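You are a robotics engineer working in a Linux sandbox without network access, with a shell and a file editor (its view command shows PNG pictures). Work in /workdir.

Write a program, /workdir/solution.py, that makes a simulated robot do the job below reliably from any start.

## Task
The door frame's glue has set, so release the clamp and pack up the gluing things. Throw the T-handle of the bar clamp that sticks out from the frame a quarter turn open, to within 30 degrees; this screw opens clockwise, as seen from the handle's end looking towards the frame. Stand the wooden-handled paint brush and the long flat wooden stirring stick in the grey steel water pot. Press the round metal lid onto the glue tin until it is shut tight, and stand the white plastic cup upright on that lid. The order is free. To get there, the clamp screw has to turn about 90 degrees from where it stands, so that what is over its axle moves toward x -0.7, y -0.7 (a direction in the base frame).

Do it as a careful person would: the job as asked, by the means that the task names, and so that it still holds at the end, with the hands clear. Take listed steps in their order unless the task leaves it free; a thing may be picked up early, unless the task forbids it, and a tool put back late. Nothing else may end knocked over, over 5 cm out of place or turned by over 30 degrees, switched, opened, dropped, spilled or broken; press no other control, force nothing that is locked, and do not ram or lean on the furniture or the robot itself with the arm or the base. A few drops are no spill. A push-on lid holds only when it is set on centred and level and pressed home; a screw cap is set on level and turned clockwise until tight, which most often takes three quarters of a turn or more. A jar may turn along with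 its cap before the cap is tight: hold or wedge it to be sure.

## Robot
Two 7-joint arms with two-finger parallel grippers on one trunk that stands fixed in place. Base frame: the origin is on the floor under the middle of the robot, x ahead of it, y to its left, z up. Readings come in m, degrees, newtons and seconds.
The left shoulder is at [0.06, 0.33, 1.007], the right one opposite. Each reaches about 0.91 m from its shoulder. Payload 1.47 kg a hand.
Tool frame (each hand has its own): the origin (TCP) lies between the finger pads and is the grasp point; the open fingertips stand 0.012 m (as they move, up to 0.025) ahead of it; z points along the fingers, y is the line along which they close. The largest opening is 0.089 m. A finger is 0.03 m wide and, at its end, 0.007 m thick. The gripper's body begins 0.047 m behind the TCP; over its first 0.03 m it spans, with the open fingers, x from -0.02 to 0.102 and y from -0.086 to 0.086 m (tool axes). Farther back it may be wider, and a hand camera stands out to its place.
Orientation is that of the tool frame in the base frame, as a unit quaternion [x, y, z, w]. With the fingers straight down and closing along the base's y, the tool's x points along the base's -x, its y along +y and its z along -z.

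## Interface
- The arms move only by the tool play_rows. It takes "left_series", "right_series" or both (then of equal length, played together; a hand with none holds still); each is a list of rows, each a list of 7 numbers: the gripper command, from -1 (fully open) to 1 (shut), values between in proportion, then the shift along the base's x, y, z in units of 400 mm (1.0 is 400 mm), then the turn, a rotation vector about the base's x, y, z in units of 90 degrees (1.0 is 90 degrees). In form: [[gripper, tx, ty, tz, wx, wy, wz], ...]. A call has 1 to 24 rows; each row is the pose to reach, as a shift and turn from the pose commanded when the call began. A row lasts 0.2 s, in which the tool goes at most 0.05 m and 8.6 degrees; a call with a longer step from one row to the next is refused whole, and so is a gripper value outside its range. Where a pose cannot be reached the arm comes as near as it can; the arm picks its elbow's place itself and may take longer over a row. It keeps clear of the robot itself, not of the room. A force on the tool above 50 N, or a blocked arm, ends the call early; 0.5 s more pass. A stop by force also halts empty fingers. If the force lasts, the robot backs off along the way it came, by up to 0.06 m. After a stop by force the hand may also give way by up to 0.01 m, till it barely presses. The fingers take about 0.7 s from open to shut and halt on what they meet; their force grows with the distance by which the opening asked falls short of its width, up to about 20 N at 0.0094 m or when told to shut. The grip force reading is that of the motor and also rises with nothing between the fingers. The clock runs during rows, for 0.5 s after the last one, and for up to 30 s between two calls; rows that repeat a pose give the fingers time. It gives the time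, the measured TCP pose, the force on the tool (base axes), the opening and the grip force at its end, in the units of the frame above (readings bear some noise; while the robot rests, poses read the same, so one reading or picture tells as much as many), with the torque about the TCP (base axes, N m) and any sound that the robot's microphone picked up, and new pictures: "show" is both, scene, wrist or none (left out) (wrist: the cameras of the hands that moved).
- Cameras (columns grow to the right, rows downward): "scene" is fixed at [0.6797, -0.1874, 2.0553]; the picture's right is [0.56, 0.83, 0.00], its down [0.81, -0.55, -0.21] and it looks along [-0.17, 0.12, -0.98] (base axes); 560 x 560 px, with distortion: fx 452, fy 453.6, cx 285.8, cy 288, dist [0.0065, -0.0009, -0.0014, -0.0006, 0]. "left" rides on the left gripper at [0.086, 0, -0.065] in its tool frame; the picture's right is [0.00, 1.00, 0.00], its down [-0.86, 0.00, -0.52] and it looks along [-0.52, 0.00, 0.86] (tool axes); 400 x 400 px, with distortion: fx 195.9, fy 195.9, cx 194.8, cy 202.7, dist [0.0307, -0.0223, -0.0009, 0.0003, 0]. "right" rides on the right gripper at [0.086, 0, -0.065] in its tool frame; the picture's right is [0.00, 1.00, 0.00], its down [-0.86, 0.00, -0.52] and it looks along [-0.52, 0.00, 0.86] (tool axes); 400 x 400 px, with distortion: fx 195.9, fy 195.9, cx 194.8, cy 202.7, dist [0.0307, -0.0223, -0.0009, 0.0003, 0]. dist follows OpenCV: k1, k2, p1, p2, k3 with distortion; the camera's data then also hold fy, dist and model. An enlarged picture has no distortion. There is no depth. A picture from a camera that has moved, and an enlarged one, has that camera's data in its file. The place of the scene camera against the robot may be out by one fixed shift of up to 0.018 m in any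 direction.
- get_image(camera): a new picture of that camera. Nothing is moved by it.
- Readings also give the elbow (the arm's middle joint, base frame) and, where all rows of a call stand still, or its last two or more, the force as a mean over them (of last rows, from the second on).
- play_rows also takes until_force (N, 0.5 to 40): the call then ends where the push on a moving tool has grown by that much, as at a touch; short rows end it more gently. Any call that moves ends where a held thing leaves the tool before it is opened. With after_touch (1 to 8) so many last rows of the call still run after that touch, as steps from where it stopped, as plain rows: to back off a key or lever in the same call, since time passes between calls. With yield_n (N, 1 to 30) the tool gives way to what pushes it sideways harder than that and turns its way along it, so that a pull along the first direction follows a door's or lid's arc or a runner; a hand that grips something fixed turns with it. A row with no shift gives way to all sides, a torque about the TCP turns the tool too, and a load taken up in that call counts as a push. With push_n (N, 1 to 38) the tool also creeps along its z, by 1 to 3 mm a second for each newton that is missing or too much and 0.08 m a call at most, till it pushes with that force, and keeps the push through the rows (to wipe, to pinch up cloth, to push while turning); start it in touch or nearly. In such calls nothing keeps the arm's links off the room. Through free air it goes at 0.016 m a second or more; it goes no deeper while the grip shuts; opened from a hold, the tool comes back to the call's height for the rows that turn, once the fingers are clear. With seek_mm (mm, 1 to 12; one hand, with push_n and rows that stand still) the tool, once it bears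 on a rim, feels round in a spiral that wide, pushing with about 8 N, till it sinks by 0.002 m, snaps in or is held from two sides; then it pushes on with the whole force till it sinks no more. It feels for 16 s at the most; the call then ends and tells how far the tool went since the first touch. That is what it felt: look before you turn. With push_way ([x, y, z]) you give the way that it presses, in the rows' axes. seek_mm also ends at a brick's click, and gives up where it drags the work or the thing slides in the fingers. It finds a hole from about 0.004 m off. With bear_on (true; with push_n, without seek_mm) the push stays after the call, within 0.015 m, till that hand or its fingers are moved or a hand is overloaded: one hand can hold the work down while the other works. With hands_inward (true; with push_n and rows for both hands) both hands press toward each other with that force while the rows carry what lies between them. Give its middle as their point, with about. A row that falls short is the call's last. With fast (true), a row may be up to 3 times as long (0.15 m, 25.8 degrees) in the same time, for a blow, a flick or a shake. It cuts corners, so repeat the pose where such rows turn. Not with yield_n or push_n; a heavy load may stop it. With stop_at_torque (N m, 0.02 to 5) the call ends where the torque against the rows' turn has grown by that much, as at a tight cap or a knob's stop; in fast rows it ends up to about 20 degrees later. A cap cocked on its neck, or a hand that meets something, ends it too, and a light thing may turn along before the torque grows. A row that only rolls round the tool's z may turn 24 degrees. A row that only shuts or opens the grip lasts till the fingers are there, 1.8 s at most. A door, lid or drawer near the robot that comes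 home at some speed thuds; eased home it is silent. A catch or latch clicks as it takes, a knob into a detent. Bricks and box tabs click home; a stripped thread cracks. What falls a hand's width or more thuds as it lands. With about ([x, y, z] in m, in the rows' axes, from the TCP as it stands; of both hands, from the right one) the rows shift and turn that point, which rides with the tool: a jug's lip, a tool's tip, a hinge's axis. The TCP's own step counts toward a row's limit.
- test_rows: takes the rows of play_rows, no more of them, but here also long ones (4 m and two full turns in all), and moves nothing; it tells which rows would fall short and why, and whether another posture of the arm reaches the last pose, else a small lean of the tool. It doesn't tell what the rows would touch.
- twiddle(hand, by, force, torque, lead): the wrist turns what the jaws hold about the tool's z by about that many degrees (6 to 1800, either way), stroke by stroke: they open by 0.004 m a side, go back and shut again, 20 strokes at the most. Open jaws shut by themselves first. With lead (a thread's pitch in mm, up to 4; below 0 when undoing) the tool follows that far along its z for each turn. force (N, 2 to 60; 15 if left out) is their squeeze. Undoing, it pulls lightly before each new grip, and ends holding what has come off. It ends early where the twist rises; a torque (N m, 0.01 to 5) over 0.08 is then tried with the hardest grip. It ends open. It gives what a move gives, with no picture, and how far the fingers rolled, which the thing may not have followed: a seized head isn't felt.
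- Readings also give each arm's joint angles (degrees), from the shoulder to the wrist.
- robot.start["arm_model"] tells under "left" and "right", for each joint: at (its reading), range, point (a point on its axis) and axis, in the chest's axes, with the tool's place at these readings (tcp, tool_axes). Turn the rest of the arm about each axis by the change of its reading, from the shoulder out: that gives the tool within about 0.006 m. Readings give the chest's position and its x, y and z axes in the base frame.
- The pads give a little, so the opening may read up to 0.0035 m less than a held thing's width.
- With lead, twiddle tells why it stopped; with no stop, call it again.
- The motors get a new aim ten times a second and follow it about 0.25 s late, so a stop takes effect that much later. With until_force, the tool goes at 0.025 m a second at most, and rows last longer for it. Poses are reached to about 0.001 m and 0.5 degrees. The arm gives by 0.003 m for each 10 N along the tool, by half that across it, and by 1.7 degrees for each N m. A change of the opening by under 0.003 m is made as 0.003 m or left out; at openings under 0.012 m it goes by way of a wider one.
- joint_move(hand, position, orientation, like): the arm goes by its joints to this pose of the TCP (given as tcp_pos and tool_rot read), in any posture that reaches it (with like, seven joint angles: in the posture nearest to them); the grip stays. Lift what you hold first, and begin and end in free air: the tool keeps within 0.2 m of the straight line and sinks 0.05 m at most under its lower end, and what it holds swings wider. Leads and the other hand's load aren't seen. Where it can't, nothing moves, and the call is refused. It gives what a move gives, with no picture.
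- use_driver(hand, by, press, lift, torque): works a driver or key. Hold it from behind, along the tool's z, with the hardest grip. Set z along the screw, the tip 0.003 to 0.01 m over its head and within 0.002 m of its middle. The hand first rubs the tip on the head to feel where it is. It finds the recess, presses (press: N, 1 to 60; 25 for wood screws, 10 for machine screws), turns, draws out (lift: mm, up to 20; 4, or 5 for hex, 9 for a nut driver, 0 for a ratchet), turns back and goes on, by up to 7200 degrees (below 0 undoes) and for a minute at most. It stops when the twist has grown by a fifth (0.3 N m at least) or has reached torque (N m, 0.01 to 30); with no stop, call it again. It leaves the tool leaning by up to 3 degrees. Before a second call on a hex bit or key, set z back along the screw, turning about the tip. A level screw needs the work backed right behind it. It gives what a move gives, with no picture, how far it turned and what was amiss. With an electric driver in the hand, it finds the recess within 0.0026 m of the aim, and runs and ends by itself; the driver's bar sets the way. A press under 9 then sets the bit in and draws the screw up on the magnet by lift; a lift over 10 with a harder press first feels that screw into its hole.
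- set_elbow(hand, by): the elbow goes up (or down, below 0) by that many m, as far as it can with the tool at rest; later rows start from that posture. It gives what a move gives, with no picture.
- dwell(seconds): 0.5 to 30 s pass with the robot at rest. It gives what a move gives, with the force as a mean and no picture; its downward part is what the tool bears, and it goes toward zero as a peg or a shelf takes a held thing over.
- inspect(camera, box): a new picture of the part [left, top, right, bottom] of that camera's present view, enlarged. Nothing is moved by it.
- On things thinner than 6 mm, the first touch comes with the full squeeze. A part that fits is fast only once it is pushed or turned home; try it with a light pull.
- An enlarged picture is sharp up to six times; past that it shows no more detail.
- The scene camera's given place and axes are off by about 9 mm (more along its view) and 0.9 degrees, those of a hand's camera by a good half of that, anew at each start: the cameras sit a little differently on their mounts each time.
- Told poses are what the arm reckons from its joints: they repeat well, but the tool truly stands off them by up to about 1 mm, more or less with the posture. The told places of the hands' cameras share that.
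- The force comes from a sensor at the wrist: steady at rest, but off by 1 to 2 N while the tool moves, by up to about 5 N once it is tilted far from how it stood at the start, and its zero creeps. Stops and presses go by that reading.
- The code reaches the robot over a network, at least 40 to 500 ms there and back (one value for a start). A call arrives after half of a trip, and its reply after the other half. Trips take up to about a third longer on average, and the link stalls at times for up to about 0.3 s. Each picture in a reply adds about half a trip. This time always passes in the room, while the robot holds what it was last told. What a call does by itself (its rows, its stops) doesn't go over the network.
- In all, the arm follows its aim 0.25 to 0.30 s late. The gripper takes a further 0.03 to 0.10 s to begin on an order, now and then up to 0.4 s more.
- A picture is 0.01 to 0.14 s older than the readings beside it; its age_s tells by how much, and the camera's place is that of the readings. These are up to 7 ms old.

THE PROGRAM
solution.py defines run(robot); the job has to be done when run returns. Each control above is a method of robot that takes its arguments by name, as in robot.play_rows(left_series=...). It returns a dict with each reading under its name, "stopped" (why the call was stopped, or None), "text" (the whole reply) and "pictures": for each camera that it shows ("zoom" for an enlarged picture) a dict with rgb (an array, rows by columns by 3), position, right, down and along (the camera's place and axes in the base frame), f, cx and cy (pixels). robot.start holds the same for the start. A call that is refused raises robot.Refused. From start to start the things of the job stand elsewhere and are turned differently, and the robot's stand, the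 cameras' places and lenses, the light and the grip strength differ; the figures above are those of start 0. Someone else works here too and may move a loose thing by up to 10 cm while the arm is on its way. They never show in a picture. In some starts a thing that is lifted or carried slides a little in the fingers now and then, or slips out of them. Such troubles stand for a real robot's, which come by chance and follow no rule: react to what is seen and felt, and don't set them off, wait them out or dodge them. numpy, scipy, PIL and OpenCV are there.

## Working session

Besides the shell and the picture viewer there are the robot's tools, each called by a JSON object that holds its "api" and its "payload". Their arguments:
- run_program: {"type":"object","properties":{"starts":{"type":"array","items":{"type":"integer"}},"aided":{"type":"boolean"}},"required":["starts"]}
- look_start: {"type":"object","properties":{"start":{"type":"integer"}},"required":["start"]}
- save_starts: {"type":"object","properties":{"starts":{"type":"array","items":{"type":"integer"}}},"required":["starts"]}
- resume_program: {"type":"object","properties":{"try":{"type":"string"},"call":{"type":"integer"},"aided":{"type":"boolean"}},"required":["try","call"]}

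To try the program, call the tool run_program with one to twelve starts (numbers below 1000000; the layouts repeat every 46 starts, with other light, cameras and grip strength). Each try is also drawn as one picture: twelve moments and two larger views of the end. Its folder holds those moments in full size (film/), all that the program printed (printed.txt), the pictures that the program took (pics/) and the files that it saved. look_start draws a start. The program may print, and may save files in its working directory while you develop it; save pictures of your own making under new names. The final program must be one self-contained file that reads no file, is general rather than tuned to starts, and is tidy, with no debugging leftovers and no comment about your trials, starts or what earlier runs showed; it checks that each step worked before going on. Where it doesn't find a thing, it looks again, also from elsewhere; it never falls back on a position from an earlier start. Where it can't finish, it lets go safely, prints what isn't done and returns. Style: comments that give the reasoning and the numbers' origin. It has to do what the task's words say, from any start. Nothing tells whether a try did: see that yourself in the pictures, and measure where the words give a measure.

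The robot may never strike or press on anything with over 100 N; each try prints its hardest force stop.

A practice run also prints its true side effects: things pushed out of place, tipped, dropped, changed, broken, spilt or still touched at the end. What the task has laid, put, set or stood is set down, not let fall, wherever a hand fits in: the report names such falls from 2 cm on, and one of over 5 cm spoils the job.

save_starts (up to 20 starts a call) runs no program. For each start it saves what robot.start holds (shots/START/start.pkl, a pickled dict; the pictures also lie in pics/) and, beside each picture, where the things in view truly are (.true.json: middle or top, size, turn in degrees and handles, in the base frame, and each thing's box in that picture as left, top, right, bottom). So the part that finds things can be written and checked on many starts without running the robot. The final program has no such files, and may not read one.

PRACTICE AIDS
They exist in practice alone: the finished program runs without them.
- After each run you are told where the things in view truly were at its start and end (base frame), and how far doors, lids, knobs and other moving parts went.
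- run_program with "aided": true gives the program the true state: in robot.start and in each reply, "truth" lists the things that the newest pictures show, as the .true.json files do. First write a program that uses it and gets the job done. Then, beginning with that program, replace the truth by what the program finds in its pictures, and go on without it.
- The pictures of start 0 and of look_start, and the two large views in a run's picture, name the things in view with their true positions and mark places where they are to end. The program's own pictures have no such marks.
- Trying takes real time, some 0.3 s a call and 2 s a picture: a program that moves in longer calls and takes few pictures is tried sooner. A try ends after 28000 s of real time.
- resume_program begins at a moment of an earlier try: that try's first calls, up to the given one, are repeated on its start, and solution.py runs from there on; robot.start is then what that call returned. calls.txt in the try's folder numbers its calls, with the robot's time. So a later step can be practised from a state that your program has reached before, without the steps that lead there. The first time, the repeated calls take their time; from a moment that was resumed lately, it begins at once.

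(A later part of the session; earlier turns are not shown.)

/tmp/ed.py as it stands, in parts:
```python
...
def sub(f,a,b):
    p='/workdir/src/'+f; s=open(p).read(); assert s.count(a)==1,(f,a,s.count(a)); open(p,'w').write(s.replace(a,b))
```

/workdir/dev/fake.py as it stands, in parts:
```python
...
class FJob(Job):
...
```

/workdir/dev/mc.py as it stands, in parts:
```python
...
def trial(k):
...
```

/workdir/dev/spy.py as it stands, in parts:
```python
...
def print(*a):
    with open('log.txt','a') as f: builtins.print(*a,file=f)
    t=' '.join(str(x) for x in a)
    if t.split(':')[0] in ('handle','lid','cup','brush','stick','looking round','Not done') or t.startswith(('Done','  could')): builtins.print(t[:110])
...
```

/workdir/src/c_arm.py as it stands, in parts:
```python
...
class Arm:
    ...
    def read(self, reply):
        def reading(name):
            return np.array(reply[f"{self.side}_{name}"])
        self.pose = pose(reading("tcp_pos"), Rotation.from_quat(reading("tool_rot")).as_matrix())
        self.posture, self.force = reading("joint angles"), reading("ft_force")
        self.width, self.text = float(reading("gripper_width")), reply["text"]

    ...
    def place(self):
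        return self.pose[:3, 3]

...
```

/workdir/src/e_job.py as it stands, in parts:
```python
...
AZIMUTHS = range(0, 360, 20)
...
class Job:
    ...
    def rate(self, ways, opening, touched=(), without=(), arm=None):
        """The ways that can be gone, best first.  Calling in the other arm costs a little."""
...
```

```bash
cd /workdir; sed -n 381,740p src/e_job.py
```

```text
            ways.append(Way([shifted(backed(pinch, 0.05), 0.11 * UP), backed(pinch, 0.05), pinch,
                             shifted(pinch, (over[2, 3] - pinch[2, 3]) * UP), over, laid, backed(laid, 0.045),
                             shifted(backed(laid, 0.045), 0.08 * UP)],
                            (skew / 20) ** 2 + abs(swing) / 90, note=reach))
        way = self.begin(ways, 0.024, touched=("stile", "bench", "tin"), without=("lid",))
        arm, pinch, laid = way.arm, way.poses[2], way.poses[5]
        if self.eyes.moved("lid") or self.eyes.moved("tin"):
            raise Trouble("the lid or the tin has been moved")
        arm.move(way.poses[1], backed(pinch, 0.035))
        if arm.feel(pinch, 3.0):
            if apart(arm.place, pinch[:3, 3]) > 0.006:
                raise Trouble("the fingers ran into something beside the lid")
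            arm.move(backed(arm.pose, 0.002))
        arm.grip(0.0)
        if not 0.004 < arm.width < 0.012:
            raise Trouble("the fingers missed the lid")
        self.lift(arm, 0.015, 0.024)
        arm.move(*way.poses[3:5], step=0.025)
        self.land(arm, laid, 0.008, 1.5)
        arm.taken = None
        arm.grip(0.018)
        middle = backed(arm.pose, -way.note - tip_ahead(0.024))[:3, 3]
        self.things["lid"] = Thing(at_height(middle, TIN_TOP + LID_THICK))
        arm.move(backed(arm.pose, 0.045), step=0.01)
        arm.move(way.poses[7])

    def seat_lid(self):
        """Slide the lid over the rim till its plug drops into the opening, which centres it."""
        tin = self.things["tin"]

        def strokes(lid):
            # Pressed behind its middle it stays level.  Once it has dropped in, the fingers slip on.
            toward = unit(at_height(tin.place - lid.place, 0.0))
            return [(lid.place - 0.01 * toward, (1.08 * apart(tin.place, lid.place) + 0.003) * toward, 0.0015, 0.0)]

        for _ in range(4):
            if apart(self.things["lid"].place, tin.place) < 0.004:      # the two are seen to within 2 mm each
                return
            self.drag("lid", strokes, AZIMUTHS)

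    def press_lid(self):
        """Press the middle of the lid harder and harder, till it snaps home; tells whether it is shut."""
        def make_way(lid, azimuth):
            touch = fingertips_at(at_height(lid.place, LID_SHUT), azimuth, 0, DRAG_OPENING)
            return Way([shifted(touch, 0.09 * UP), shifted(touch, 0.03 * UP), touch, shifted(touch, -0.005 * UP)])
        way = self.approach("lid", make_way, product(AZIMUTHS), DRAG_OPENING, touched=("lid", "tin"))
        arm, touch = way.arm, way.poses[2]
        rest = arm.force
        before = self.land(arm, touch, 0.006)
        for _ in range(24):
            push = arm.force - rest
            # The arm gives sideways as it presses; going with that force keeps the tin from tipping.
            arm.push(shifted(arm.aim, 0.0003 * at_height(push, 0.0) - 0.0025 * UP))
            snapped = "snap" in arm.text or "click" in arm.text
            if snapped or (arm.force - rest)[2] > 44.0:     # a push fit takes 45 N at the most
                break
        print("press", arm.force - rest, snapped)
        arm.push(shifted(touch, 0.007 * UP))
        high = self.land(arm, touch, 0.006)
        print("before/after", before, high)
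        arm.move(way.poses[0])
        # Loose in the opening the lid stands 1 mm higher than shut, and on the rim 3 mm.
        return snapped or high < 0.0008

    def shut_tin(self):
        if self.things["lid"].place[2] < TIN_TOP:
            self.slide_lid_out()
            self.carry_lid()
        self.seat_lid()
        if not self.press_lid():
            raise Trouble("the lid did not snap home")
        self.things["lid"] = Thing(at_height(self.things["lid"].place, LID_SHUT))

    # ---------------------------------------------------------------------------------- the cup

    def stack_cup(self):
        """Take the cup just under its rim, lightly, and set it down on the middle of the lid."""
        def make_way(cup, azimuth, tilt, swing):
            grasp = hand_pose(cup.place - 0.006 * UP, azimuth, tilt)
            placed = hand_pose(self.things["lid"].place + (CUP_HEIGHT - 0.006) * UP, azimuth + swing, tilt)
            over, lifted = shifted(placed, 0.025 * UP), shifted(grasp, 0.03 * UP)
            # A stretched arm cannot lift straight up, so a far cup comes nearer as it rises.
            share = 1.0 - 0.2 / max(apart(cup.place, placed[:3, 3]), 0.2)
            high = shifted(grasp, at_height(share * (placed - grasp)[:3, 3], over[2, 3] - grasp[2, 3]))
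            return Way([backed(grasp, 0.13), backed(grasp, 0.07), grasp, lifted, high, over, placed,
                        backed(placed, 0.08), shifted(backed(placed, 0.1), 0.03 * UP)],
                       ((tilt - 35) / 20) ** 2 + abs(swing) / 120)
        way = self.approach("cup", make_way,
                            product(AZIMUTHS, (20, 35, 45, 55, 62), range(-120, 121, 30)),
                            FULL_OPEN, touched=("cup",))
        arm, placed = way.arm, way.poses[6]
        if arm.feel(way.poses[2], 2.5):
            raise Trouble("a finger met the cup's rim")
        arm.grip(CUP_GRIP)
        if not arm.holds() or arm.width > 0.08:
            raise Trouble("the fingers missed the cup")
        self.lift(arm, 0.03, FULL_OPEN)
        if self.eyes.moved("lid"):
            self.things["tin"] = Thing(at_height(self.things["lid"].place, TIN_TOP))
            raise Trouble("the tin has been moved")
        arm.move(*way.poses[4:6], step=0.025)
        self.land(arm, placed, 0.012, 1.5)
        arm.taken = None
        arm.grip(FULL_OPEN)
        self.things["cup"] = Thing(self.things["lid"].place + CUP_HEIGHT * UP)
        arm.move(backed(arm.pose, 0.08), step=0.02)
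        if apart(self.eyes.look(arm, "cup").place, self.things["lid"].place) > 0.02:
            raise Trouble("the cup is not on the middle of the lid")
        arm.move(way.poses[8])

    # -------------------------------------------------------------------------- brush and stick

    def ways_into_pot(self, name, held, nudge=0.0):
        """Ways to stand the held rod in the pot, with the hand on any side and nudged toward that side.

        The first rod is leant away from the hand.  That leaves a gap for the second one, whose
        middle is 12 mm to the hand's side at the rim, and 20 mm at the floor.
        """
        rod, pot, ways = RODS[name], self.things["pot"], []
        sides = AZIMUTHS if self.pot_side is None else self.pot_side + np.arange(-30, 31, 15)
        for side in sides:
            toward = flat(side)

            def tool_at(height, lean, aside=0.0):
                foot = at_height(pot.place, height) + (aside + nudge) * toward
                if self.pot_side is not None:
                    foot += (0.02 - 0.09 * (height - POT_FLOOR)) * flat(self.pot_side)
                axes = turn(-lean * np.cross(UP, toward)) @ np.column_stack([-UP, np.cross(toward, -UP), toward])
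                return pose(foot - rod.half_length * axes[:, 0], axes) @ np.linalg.inv(held)
            leant = tool_at(POT_FLOOR + 0.002, 6.0)
            away = shifted(backed(leant, 0.05), 0.02 * toward)
            ways.append(Way([tool_at(POT_TOP + 0.055, 0, 0.06), tool_at(POT_TOP + 0.035, 0), tool_at(POT_FLOOR, 0),
                             leant, away, shifted(away, 0.04 * toward + 0.03 * UP)],
                            0.0 if self.pot_side is None else abs(side - self.pot_side) / 40,
                            rod_balls(rod, held), side))
        return ways

    def rod_styles(self, name):
        """The grasps (place on the rod, pitch) in which it can be stood in the pot, and their costs."""
        rod, styles = RODS[name], {}
        for (rank, grip), pitch in product(enumerate(rod.grips), (45, 30, 15, 0)):
            grasp, frame = rod_grasp(rod, self.things[name], 1, grip, pitch)
            ways = self.ways_into_pot(name, np.linalg.inv(grasp) @ frame)
            for best in self.rate(ways, rod.opening, ("pot", "bench", "brush"), (name,), self.arms[0])[:1]:
                styles[grip, pitch] = best.cost + 0.5 * rank + ((pitch - 30) / 30) ** 2
        if not styles:
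            raise NoRoute(f"no way to stand the {name} in the pot")
        return styles

    def rod_picking(self, name, styles):
        """How a way to pick the rod up is laid out, and the choices for it."""
        rod = RODS[name]

        def make_way(thing, end, *style):
            grasp = rod_grasp(rod, thing, end, *style)[0]
            inward = unit(at_height(self.arms[0].chain.shoulder - thing.place, 0.0))
            hover, low = shifted(grasp, 0.11 * UP + 0.03 * inward), shifted(grasp, 0.04 * UP)
            return Way([hover, low, grasp], styles[style])
        return make_way, [(end, *style) for end in ((1, -1) if rod.either_end else (1,)) for style in styles]

    def ready_rod(self, name, styles):
        """Drag a rod that lies too far out, or too close to other things, to where it is easier to take."""
        rod, arm = RODS[name], self.arms[0]
        make_way, choices = self.rod_picking(name, styles)

        def strain(thing):      # what the best grasp of a rod that lay there would cost over an easy one
            best = self.rate([make_way(thing, *choice) for choice in choices], rod.opening, ("bench",), (name,), arm)
            return best[0].cost - min(styles.values()) if best else 9.0

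        for _ in range(4):
            thing, options = self.things[name], []
            now = strain(thing)
            if now < 4.5:
                return
            solids = self.solids(arm, (name, "bench")).values()
            line = at_height(thing.place, BENCH) + np.linspace(-1, 1, 13)[:, None] * rod.half_length * thing.along
            for azimuth, length in product(range(0, 360, 30), (0.05, 0.1)):
                shift = length * flat(azimuth)
                swept = line + np.linspace(0, 1, 9)[:, None, None] * shift
                gaps = np.array([solid.distance(swept).min(1) for solid in solids]) - rod.half_width
                if gaps.min() > min(0.015, gaps[:, 0].min() - 0.002) and self.on_bench(swept[-1]):
                    moved = replace(thing, place=thing.place + shift)
                    nearer = apart(thing.place, arm.chain.shoulder) - apart(moved.place, arm.chain.shoulder)
                    # A pushed rod may also turn, which swings its ends by up to 5 cm.
                    closing = (gaps[:, 0].clip(max=0.05) - gaps.min(1)).max()
                    options.append((strain(moved) + 5 * length - 8 * nearer + 40 * max(closing, 0.0), shift))
            options = sorted((each for each in options if each[0] < now), key=lambda each: each[0])[:12]
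            print("drag", name, round(now, 1), [(round(c, 1), s.round(2)) for c, s in options[:1]])

            def strokes(seen):
                if apart(seen.place, thing.place) > 0.02:
                    raise Trouble(f"the {name} has been moved")
                # Sweeping it from behind is surest.  Where there is no room for that, it is pressed on.
                result = [(seen.place, shift, 0.002, cost + 4.0) for cost, shift in options]
                for cost, shift in options:
                    side = np.sign(shift @ thing.across) * thing.across
                    if unit(shift) @ side > 0.45:
                        behind = at_height(seen.place, BENCH) - (rod.half_width + FINGER_HALF + 0.005) * side
                        result.append((behind, shift + 0.007 * side, -0.002, cost))
                return result
            try:        # with the fingertips side by side along the rod, it does not spin
                self.drag(name, strokes, (-105, -90, -75, 75, 90, 105))
            except NoRoute:
                return

    def pick_rod(self, name):
        """Pick the rod up in a grasp that can stand it in the pot; returns its pose in the hand."""
        rod, arm, styles = RODS[name], self.arms[0], self.rod_styles(name)
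        self.ready_rod(name, styles)
        way = self.approach(name, *self.rod_picking(name, styles), rod.opening, (name, "bench"), arm=arm)
        print(name, "grasp", way.note, round(way.cost, 2))
        self.land(arm, way.poses[2], 0.005)
        arm.move(shifted(arm.pose, 0.0015 * UP))
        arm.grip(0.0)
        if not rod.widths[0] < arm.width < rod.widths[1]:
            raise Trouble(f"the fingers missed the {name}")
        held = np.linalg.inv(arm.pose) @ rod_grasp(rod, self.things[name], *way.note)[1]
        held[1, 3] = 0.0        # the fingers have centred it
        if arm.width < 0.013:       # a stick that stood on its edge has its middle 6 mm higher
            held = shifted(held, 0.006 * held[:3, 2])
        self.before[name] = self.scene
        self.lift(arm, 0.04, rod.opening)
        arm.load = rod_balls(rod, held)
        # It rises straight up unless the arm is too stretched for that, or a tall thing stands close by.
        exits = [Way([arm.pose, shifted(arm.pose, 0.07 * UP + aside)], 10 * np.linalg.norm(aside), arm.load)
                 for aside in [np.zeros(3)] + [0.03 * flat(azimuth) for azimuth in range(0, 360, 45)]]
        exits = rate_ways(arm, exits, self.solids(arm, (name,)), arm.width, posture=arm.posture) or exits
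        arm.move(exits[0].poses[1], step=0.02)
        return held, way.note[0]

    def on_bench(self, points):
        frame = self.things["frame"]
        return ((points - frame.place) @ frame.across).max() < -0.01

    def stand_in_pot(self, name):
        if name == "brush" and not {"stick"} & (self.done | self.unseen):
            # Once the brush stands, it may bar the way to a stick that lies far out.
            self.ready_rod("stick", self.rod_styles("stick"))
        rod, arm, (held, end) = RODS[name], self.arms[0], self.pick_rod(name)
        # A rod that has pivoted unseen between the pads misses toward the hand, or away from it.
        for nudge in (0.0, -0.009, 0.009, -0.018, 0.0):
            held = self.eyes.in_hand(arm, name, held, end)
            arm.load = rod_balls(rod, held)
            way = self.begin(self.ways_into_pot(name, held), arm.opening, ("pot", "bench", "brush"), (name,), arm)
            print(name, "side", way.note, round(way.cost, 2))
            if self.eyes.moved("pot"):
                continue
            held = self.eyes.in_hand(arm, name, held, end)
            poses = next(each for each in self.ways_into_pot(name, held, nudge) if each.note == way.note).poses
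            arm.move(poses[1], step=0.02)
            arm.feel(shifted(poses[2], -0.035 * UP), 1.5)
            high = arm.place[2] - poses[2][2, 3]
            # The bench feels like the pot's floor, so it is seen to that the rod has not been turned aside.
            foot = apply(arm.pose @ self.eyes.in_hand(arm, name, held, end), np.array([[rod.half_length, 0, 0]]))[0]
            print("high", high, "foot", apart(foot, self.things["pot"].place))
            inside = apart(foot, self.things["pot"].place) < POT_RADIUS + 0.005 and not self.eyes.moved("pot")
            # 3 cm short of the floor its foot is still 6 cm deep in the pot; it is wedged by the other rod.
            if inside and high < 0.03:
                break
            arm.move(poses[1], poses[0], step=0.02)
        else:
            raise Trouble(f"the {name} does not go down into the pot")
        if high > 0.005:
            arm.feel(shifted(poses[2], -0.004 * UP), 3.0)
        arm.feel(shifted(poses[3], (arm.pose - poses[2])[:3, 3]), 1.5)
        arm.taken, arm.load = None, NO_LOAD
        arm.grip(0.045)
        self.done.add(name)
        self.pot_side = way.note if self.pot_side is None else self.pot_side
        self.things[name] = Thing(self.things["pot"].place, way.note)
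        arm.move(*poses[4:], step=0.02)

    # ------------------------------------------------------------------------- all of the steps

    def withdraw(self, arm):
        """Draw the hand back from whatever it is at: along the fingers, then up, as far as the arm can."""
        for goal in (backed(arm.pose, 0.05), shifted(backed(arm.pose, 0.06), 0.07 * UP)):
            try:
                arm.move(goal, step=0.02)
            except Trouble:
                pass

    def put_back(self, arm):
        """Set what is still in the hand down where it was taken from, and let go."""
        way = arm.taken
        if arm.holds():
            try:
                arm.move(shifted(arm.pose, np.clip(1.12 - arm.place[2], 0.0, 0.13) * UP), step=0.02)
                arm.travel(way.posture, self.solids(arm, RODS), way.poses[0])
                arm.feel(shifted(way.poses[1], -0.005 * UP), 2.0)
            except Trouble as trouble:
                print(f"  could not put it back: {trouble}")
        arm.taken, arm.load = None, NO_LOAD
        arm.grip(way.note)

    def let_go(self):
        """Leave the hands empty and clear of whatever they were at."""
        for arm in self.arms:
            if arm.taken:
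                self.put_back(arm)
            if not arm.parked:
                if arm.holds():
                    arm.grip(min(arm.width + 0.015, FULL_OPEN))
                self.withdraw(arm)

    def attempt(self, name, *actions):
        """Do the actions; after trouble, tell of it and get the hands clear.  Tells whether all went well."""
        self.begun = []
        try:
            for action in actions:
                action()
            return True
        except Trouble as trouble:
            print(f"{name}: {trouble}")
        self.failed += self.begun[-1:]
        try:
            self.let_go()
        except Trouble as trouble:
            print(f"{name}: while drawing back: {trouble}")
        return False

    def work(self):
        """Take the first step that is open and can be done, look the bench over, and so on."""
        steps = {"handle": (self.open_clamp, ()), "lid": (self.shut_tin, ("tin",)), "cup": (self.stack_cup, ("lid",)),
                 "brush": (lambda: self.stand_in_pot("brush"), ("pot",)),
                 "stick": (lambda: self.stand_in_pot("stick"), ("pot",))}
        tries = dict.fromkeys(steps, 0)
        if not any(self.attempt("looking round", self.survey, self.calibrate) for _ in range(3)):
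            return
        while True:
            ready = [name for name, (_, needs) in steps.items()
                     if name not in self.done and tries[name] < 8 and {name, *needs} <= set(self.things) - self.unseen
                     and (name != "cup" or "lid" in self.done)]
            if not ready:
                return
            # A step that has gone wrong four times makes room for the others, and is taken up again later.
            name = min(ready, key=lambda each: tries[each] // 4)
            tries[name] += 1
            if self.attempt(name, steps[name][0]):
                self.done.add(name)
            if not any(self.attempt("looking round", self.survey) for _ in range(3)):
                return


def run(robot):
    job = Job(robot)
    job.work()
    for name, step in STEPS.items():
        if name not in job.done:
            print(f"Not done: {step}.")
        elif name in job.unseen:
            print(f"Done, but not seen to hold at the end: {step}.")
```

```bash
cd /workdir; cat dev/mc.py; cat /tmp/ed.py; cat dev/rep.sh; ls runs | tail -30; nproc
```

```text
"""Offline planning with a thing being moved at the first close look at it."""
from fake import *
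import fake as F, builtins
def trial(k):
    s=k%46; rng=np.random.default_rng(k); name=['cup','brush','stick'][k//46%3]; st,tr=load(s)
    class R: start=st; expect=0.007; swing=0
    R.tr=tr; R.edit=lambda t:None; j=FJob(R); j.log=[]; info=[]; troubles=[]
    look=j.eyes.look
    def mlook(arm,n):
        if n==name and not info:
            th=j.things[n]; others=[v for q,v in j.solids(arm,(n,'bench')).items()]
            for _ in range(200):
                new=Thing(th.place+rng.uniform(.05,.1)*flat(rng.uniform(0,360)),th.azimuth)
                pts=at_height(new.place,BENCH)+(np.linspace(-1,1,13)[:,None]*RODS[n].half_length*new.along if n in RODS else np.zeros((1,3)))
                r=RODS[n].half_width if n in RODS else CUP_RADIUS
                if min(o.distance(pts).min() for o in others)>r+0.015 and j.on_bench(pts+r*j.things['frame'].across): j.things[n]=new; break
            info.append('%s %.2f->%.2f'%(n,apart(th.place,arm.chain.shoulder),apart(j.things[n].place,arm.chain.shoulder)))
        return look(arm,n)
    j.eyes.look=mlook
    def attempt(n,*acts):
        if len(troubles)>3: return False
        try:
            for a in acts: a()
            return True
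        except Trouble as e: troubles.append(n+':'+str(e)[:30]); j.failed+=j.begun[-1:]; j.arms[0].taken=None; j.arms[0].load=NO_LOAD; return False
    j.attempt=attempt
    with contextlib.redirect_stdout(io.StringIO()): j.work()
    return '%d L%d %s %s %s %s'%(k,s,'ok' if len(j.done)==5 else 'FAIL',info,troubles[:2],' '.join(x for x in j.log[-6:]).replace('r:',''))
if __name__=='__main__':
    from multiprocessing import Pool
    ks=range(int(sys.argv[1]),int(sys.argv[2])) if sys.argv[1]!='k' else [int(a) for a in sys.argv[2:]]
    with Pool(2) as p:
        for r in p.imap(trial,ks): print(r,flush=True)
import re
def sub(f,a,b):
    p='/workdir/src/'+f; s=open(p).read(); assert s.count(a)==1,(f,a,s.count(a)); open(p,'w').write(s.replace(a,b))
# usage: rep.sh 019   (only what is out of the ordinary)
for d in $(ls -d /workdir/runs/$1_start* | sort -V); do echo "== ${d##*/} $(tail -1 $d/calls.txt | cut -d' ' -f1,2) $(grep '^high' $d/log.txt | awk '{printf "h%.0f/f%.0f ",$2*1000,$4*1000}') $(grep '    bar' $d/log.txt | awk '{printf "b%s ",$2}') lid$(grep -c '^stroke lid' $d/log.txt)"; grep -v "^survey\|stands .* True\|^press\|heard: snap\| side \|held .* same\|^before\|not seen\| grasp \|^high\|^    bar\|^stroke lid\|^drag " $d/log.txt | grep -v " err " | grep -v "MOVED tin lid.*w 0.0[12]\|MOVED.*w 0.04[45]" | sed 's/; the commanded pose is now the measured one//; s/ \+/ /g' | cut -c1-${2:-170}; grep WRONG $d/log.txt | head -3; done
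020_start111
020_start113
020_start93
020_start94
020_start95
021_start109
022_start105
022_start107
022_start109
022_start111
022_start161
022_start162
022_start163
022_start164
022_start165
022_start166
022_start167
022_start168
023_start169
023_start170
023_start171
023_start172
023_start173
023_start175
023_start176
023_start177
023_start179
023_start181
023_start182
023_start183
2
```

```bash
cd /workdir; cp -r src src_v4; python3 - <<'E'
exec(open('/tmp/ed.py').read())
sub('e_job.py',"product(AZIMUTHS, (20, 35, 45, 55, 62), range(-120, 121, 30))","product(AZIMUTHS, (10, 20, 35, 45, 55, 62), range(-120, 121, 30))")
E
cat dev/fake.py | head -70; cd dev; time python3 mc.py k 32 5
```

```text
"""Kinematic stand-in for the robot: checks the planning on all layouts offline."""
import sys,time,io,contextlib; sys.path.insert(0,'/workdir/dev')
from lib import *
exec(open('/workdir/src/e_job.py').read())
CL=[(-0.405,-0.087),(-0.461,-0.311),(-0.52,-0.456)]
class Eyes(Eyes):
    def picture(s,arm=None): return None
    def follow(s,*a): return True
    def find(s,*a): return True
    def moved(s,name): return False
    def calibrate(s): pass
    def look(s,arm,name):
        if name=='lid' and s.things['lid'].place[2]>0.94 and apart(s.things['lid'].place,s.things['tin'].place)<0.01: s.things['lid']=Thing(at_height(s.things['tin'].place,0.943))
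        return s.things[name]
    def bar_angle(s,arm):
        s.k=getattr(s,'k',0)+1; return 0 if s.k==1 else 90
    def in_hand(s,arm,name,held,end): return held
class FArm(Arm):
    def play(s,poses,**kw):
        s.parked=False
        for T in poses:
            q,m=s.chain.solve(s.posture[None],T[None],3,0.02); s.posture=q[0]
            if m[0]>0.003 or s.chain.leeway(q[0])<0: raise Trouble('fake: short %.3f %s'%(m[0],q[0].round()))
        s.pose=s.aim=poses[-1]; s.text='snap'; return False
    def can_go(s,g): return True
    def grip(s,o):
        s.opening=o; s.width={0.0:s.robot.expect,CUP_GRIP:0.075}.get(o,o)
    def swing(s,q,goal):
        s.robot.swing+=np.abs(q-s.posture).max(); s.posture=q; s.pose=s.aim=s.chain.forward(q)[0] if goal is None else goal; s.parked=False
Arm=FArm
class FJob(Job):
    def attempt(s,name,*actions):
        for a in actions: a()
        return True
    def survey(s):
        for arm in s.arms: s.park(arm)
        if not s.things:
            tr=s.eyes.robot.tr; s.things.update(true_things(tr)); s.eyes.robot.edit(s.things)
            fr=s.things['frame']; at=lambda a,b: fr.place+a*fr.along+b*fr.across
            s.clutter=[Solid(at(*CL[0]),0.865,0.04),Solid(at(*CL[1]),0.81,0.007,fr.azimuth+70,(0.06,0.004)),Solid(at(*CL[2]),0.865,0.007,fr.azimuth+165,(0.06,0.035))]
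    def land(s,arm,goal,slack,force=2):
        arm.move(goal); return 0.0
    def begin(s,ways,*a,**k):
        w=super().begin(ways,*a,**k)
        s.log.append('%s:%.1f%s'%(w.arm.side[0],w.cost,str(tuple(round(float(x),2) if abs(x)<1 else int(x) for x in np.atleast_1d(w.note))).replace(' ','') if w.note is not None else '')); return w
    def pick_rod(s,name):
        s.eyes.robot.expect=0.025 if name=='brush' else 0.02; s.log.append(name); return super().pick_rod(name)
    def calibrate(s): s.log=[]
    def drag(s,name,*a):
        if name!='lid': s.log.append('DRAG-'+name)
        return super().drag(name,*a)
def fake(s,edit=lambda things:None):
    st,tr=load(s)
    class R: start=st; expect=0.007; swing=0
    R.tr=tr; R.edit=edit; j=FJob(R); j.log=[]; t=time.time()
    try:
        with contextlib.redirect_stdout(io.StringIO()): j.work()
        res='ok' if len(j.done)==5 else 'FAIL '+str(j.done)
    except Trouble as e: res='FAIL '+str(e)
    return ' '.join([str(s),res,'%.0fs'%(time.time()-t),str(int(R.swing))]+j.log)
if __name__=='__main__':
  for s in [int(a) for a in sys.argv[1:]] or range(46): print(fake(s),flush=True)
32 L32 FAIL ['cup 0.76->0.71'] ['cup:no way within reach', 'cup:no way within reach'] 0.7(0.0,20,15) 0.3(0.0,20,15) 0.6(0.03,) 0.4(0.0,320,0.0) 0.0(320,) 1.2(0.0,35,0.0)
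5 L5 FAIL ['cup 0.85->0.89'] ['cup:no way within reach', 'cup:no way within reach'] 0.5(0.0,20,0.0) 0.0(0.0,20,0.0) 0.5(0.03,) 0.3(0.0,140,0.0) 0.0(140,) 2.1(0.0,45,0.0)
real	0m11.228s
user	0m20.702s
sys	0m0.331s
```

```bash
cd /workdir/dev; cat > t32.py <<'E'
from mc import *
import fake as F
orig=FJob.begin
def b(s,ways,*a,**k):
    try: return orig(s,ways,*a,**k)
    except NoRoute:
        if len(ways[0].poses)==9:
            print({n:(t.place.round(3)) for n,t in s.things.items()},file=sys.stderr)
            for n in range(3,10):
                r=s.rate([replace(w,poses=w.poses[:n]) for w in ways],*a[:3])
                print(n,len(r),sorted({(w.arm.side[0],)+w.note[:2] for w in r})[:12],file=sys.stderr)
            sys.exit()
        raise
FJob.begin=b
trial(32)
E
python3 t32.py
```

```text
{'handle': array([0.418, 0.399, 0.824]), 'frame': array([ 0.57 , -0.031,  0.843]), 'brush': array([ 0.503, -0.173,  0.817]), 'pot': array([ 0.514, -0.418,  0.895]), 'tin': array([ 0.65 , -0.284,  0.938]), 'stick': array([ 0.813, -0.444,  0.808]), 'cup': array([ 0.76 , -0.218,  0.875]), 'lid': array([ 0.65 , -0.284,  0.942])}
3 45 [('r', 0, 10), ('r', 60, 10)]
4 45 [('r', 0, 10), ('r', 60, 10)]
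5 0 []
6 0 []
7 0 []
8 0 []
9 0 []
```

```bash
cd /workdir; cp src_v4/e_job.py src/e_job.py; awk 'length>115 {print FILENAME":"FNR": "length": "$0}' src/*.py; grep -n "print(\|dbg" src/*.py
```

```text
src/d1_see.py:67: 122:     "frame": Shape(np.vstack([edge(ORANGE, [(*corner, -0.0215) for corner in corners], 0.02, 0.0, 0.0215) for corners in (
src/d1_see.py:80: 118:     "lid": Shape(np.vstack([ring(EITHER, LID_RADIUS), ring(DARKER, 0.045)]), 0.002, 0, 0.55, (0.03, 0.05, -0.4, 0.5)),
src/d1_see.py:81: 119:     "tin": Shape(np.vstack([ring(DARKER, 0.048), ring(LIGHTER, 0.0595, 24)]), 0.002, 0, 0.55, (0.035, 0.05, -9, -0.3)),
src/d1_see.py:82: 116:     "cup": Shape(np.vstack([ring(DARKER, 0.0373), ring(LIGHTER, 0.039)]), 0.002, 0, 0.52, (0.036, 0.065, -0.05, 9)),
src/d1_see.py:87: 116:             (0.015, 0.0185), (0.003, 0.0168), (-0.012, 0.0113), (-0.022, 0.0066), (-0.032, 0.0045), (-0.042, 0.005),
src/d1_see.py:119: 126:         self.camera, self.told = camera, pose(data["position"], np.column_stack([data["right"], data["down"], data["along"]]))
src/d1_see.py:122: 118:         self.focus, self.middle = np.array([data["f"], data.get("fy", data["f"])]), np.array([data["cx"], data["cy"]])
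src/d1_see.py:185: 121:             for kind, (x, y, _), normal in zip(shape.kinds, np.round(points / shape.cell).astype(int) + margin, normals):
src/d1_see.py:261: 116:         left, middle, right = self.tones_at(np.array([line + aside * thing.across for aside in (0.02, 0.0, -0.02)]))
src/d1_see.py:266: 116:                     for angle, flip in product((0, 60, -60, 90, -90, 120, -120), (0, 180))), key=lambda fit: fit[1])
src/d2_eyes.py:47: 116:         corners = picture.project(place + 1.2 * extent * np.array([flat(azimuth) for azimuth in range(0, 360, 45)]))
src/d2_eyes.py:52: 119:         reply = self.robot.inspect(camera=picture.camera, box=[int(each) for each in (*middle - half, *middle + half)])
src/d2_eyes.py:62: 120:         for thing, score in sorted((picture.fit_lying(shape, each) for each in guesses), key=lambda each: -each[1])[:3]:
src/d2_eyes.py:65: 121:                 thing, score = fit(self.enlarge(picture, thing.place, shape.extent) if coarse else picture, shape, thing)
src/d2_eyes.py:70: 121:             self.sightings.append((name, picture.camera, picture.told, (best.place - picture.eye) @ picture.pose[:3, :3],
src/d2_eyes.py:85: 124:         solids = [solid for part, solid in bench_solids(self.things["frame"]).items() if part in ("bench", "stile", "rail")]
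src/d2_eyes.py:104: 119:                                       4 if height == BENCH else 2, lambda places: self.support(places, name) == height)
src/d2_eyes.py:170: 125:         fits = [[picture.fit(shape, handle.pose @ pose(np.zeros(3), turn([angle, 0, 0])), freedom, 0.01) for angle in angles]
src/d2_eyes.py:191: 123:         freedom = np.vstack([np.diag([0.004, 0.001, 0.002, 0.0, 0.0, 0.0])[:3], np.hstack([np.cross(pads, turns), turns])])
src/d2_eyes.py:234: 116:         for odd, thinnest, shortest, radius, height in (((light > 0.35) & (red + yellow > 0.0), 5, 0, 0.007, 0.065),
src/d2_eyes.py:241: 129:                     solids.append(Solid(places[round(y), round(x)], BENCH + height, radius, azimuth, cell * np.array(sides) / 2))
src/e_job.py:25: 126:         "stick": Rod(0.151, 0.0105, 0.008, {-0.07: 0.02, -0.035: 0.02, -0.105: 0.02, 0.0: 0.02}, (0.005, 0.026), 0.042, True)}
src/e_job.py:78: 118:             return Solid(self.things["pot"].place - 0.02 * thing.along, POT_FLOOR + 2 * RODS[name].half_length, 0.035,
src/e_job.py:81: 122:             return Solid(thing.place, thing.place[2], 0.0, thing.azimuth, (RODS[name].half_length, RODS[name].half_width))
src/e_job.py:96: 116:         solids.update({f"clutter {count}": solid for count, solid in enumerate(self.clutter + self.hidden_clutter)})
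src/e_job.py:232: 129:         for name, side, distance in (("pot", 90, 0.22), ("tin", -90, 0.22), ("cup", 0, 0.24), ("tin", 90, 0.3), ("lid", 0, 0.3)):
src/e_job.py:235: 123:                 picture = self.view(target, bearing(target - arm.chain.shoulder) + side + np.array([0, -20, 20]), distance)
src/e_job.py:414: 116:             return [(lid.place - 0.01 * toward, (1.08 * apart(tin.place, lid.place) + 0.003) * toward, 0.0015, 0.0)]
src/e_job.py:547: 117:             best = self.rate([make_way(thing, *choice) for choice in choices], rod.opening, ("bench",), (name,), arm)
src/e_job.py:634: 116:             foot = apply(arm.pose @ self.eyes.in_hand(arm, name, held, end), np.array([[rod.half_length, 0, 0]]))[0]
src/e_job.py:704: 118:         steps = {"handle": (self.open_clamp, ()), "lid": (self.shut_tin, ("tin",)), "cup": (self.stack_cup, ("lid",)),
src/e_job.py:712: 118:                      if name not in self.done and tries[name] < 8 and {name, *needs} <= set(self.things) - self.unseen
src/d2_eyes.py:174:        self.dbg = [round(each[best][1], 2) for each in fits]
src/d2_eyes.py:216:        self.dbg = scores.max()
src/e_job.py:218:        print("survey", sorted(self.done), sorted(self.unseen))
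src/e_job.py:293:        print("stroke", name, way.note, shift.round(2), depth, round(way.cost, 1))
src/e_job.py:437:        print("press", arm.force - rest, snapped)
src/e_job.py:440:        print("before/after", before, high)
src/e_job.py:568:            print("drag", name, round(now, 1), [(round(c, 1), s.round(2)) for c, s in options[:1]])
src/e_job.py:591:        print(name, "grasp", way.note, round(way.cost, 2))
src/e_job.py:625:            print(name, "side", way.note, round(way.cost, 2))
src/e_job.py:635:            print("high", high, "foot", apart(foot, self.things["pot"].place))
src/e_job.py:672:                print(f"  could not put it back: {trouble}")
src/e_job.py:694:            print(f"{name}: {trouble}")
src/e_job.py:699:            print(f"{name}: while drawing back: {trouble}")
src/e_job.py:730:            print(f"Not done: {step}.")
src/e_job.py:732:            print(f"Done, but not seen to hold at the end: {step}.")
```

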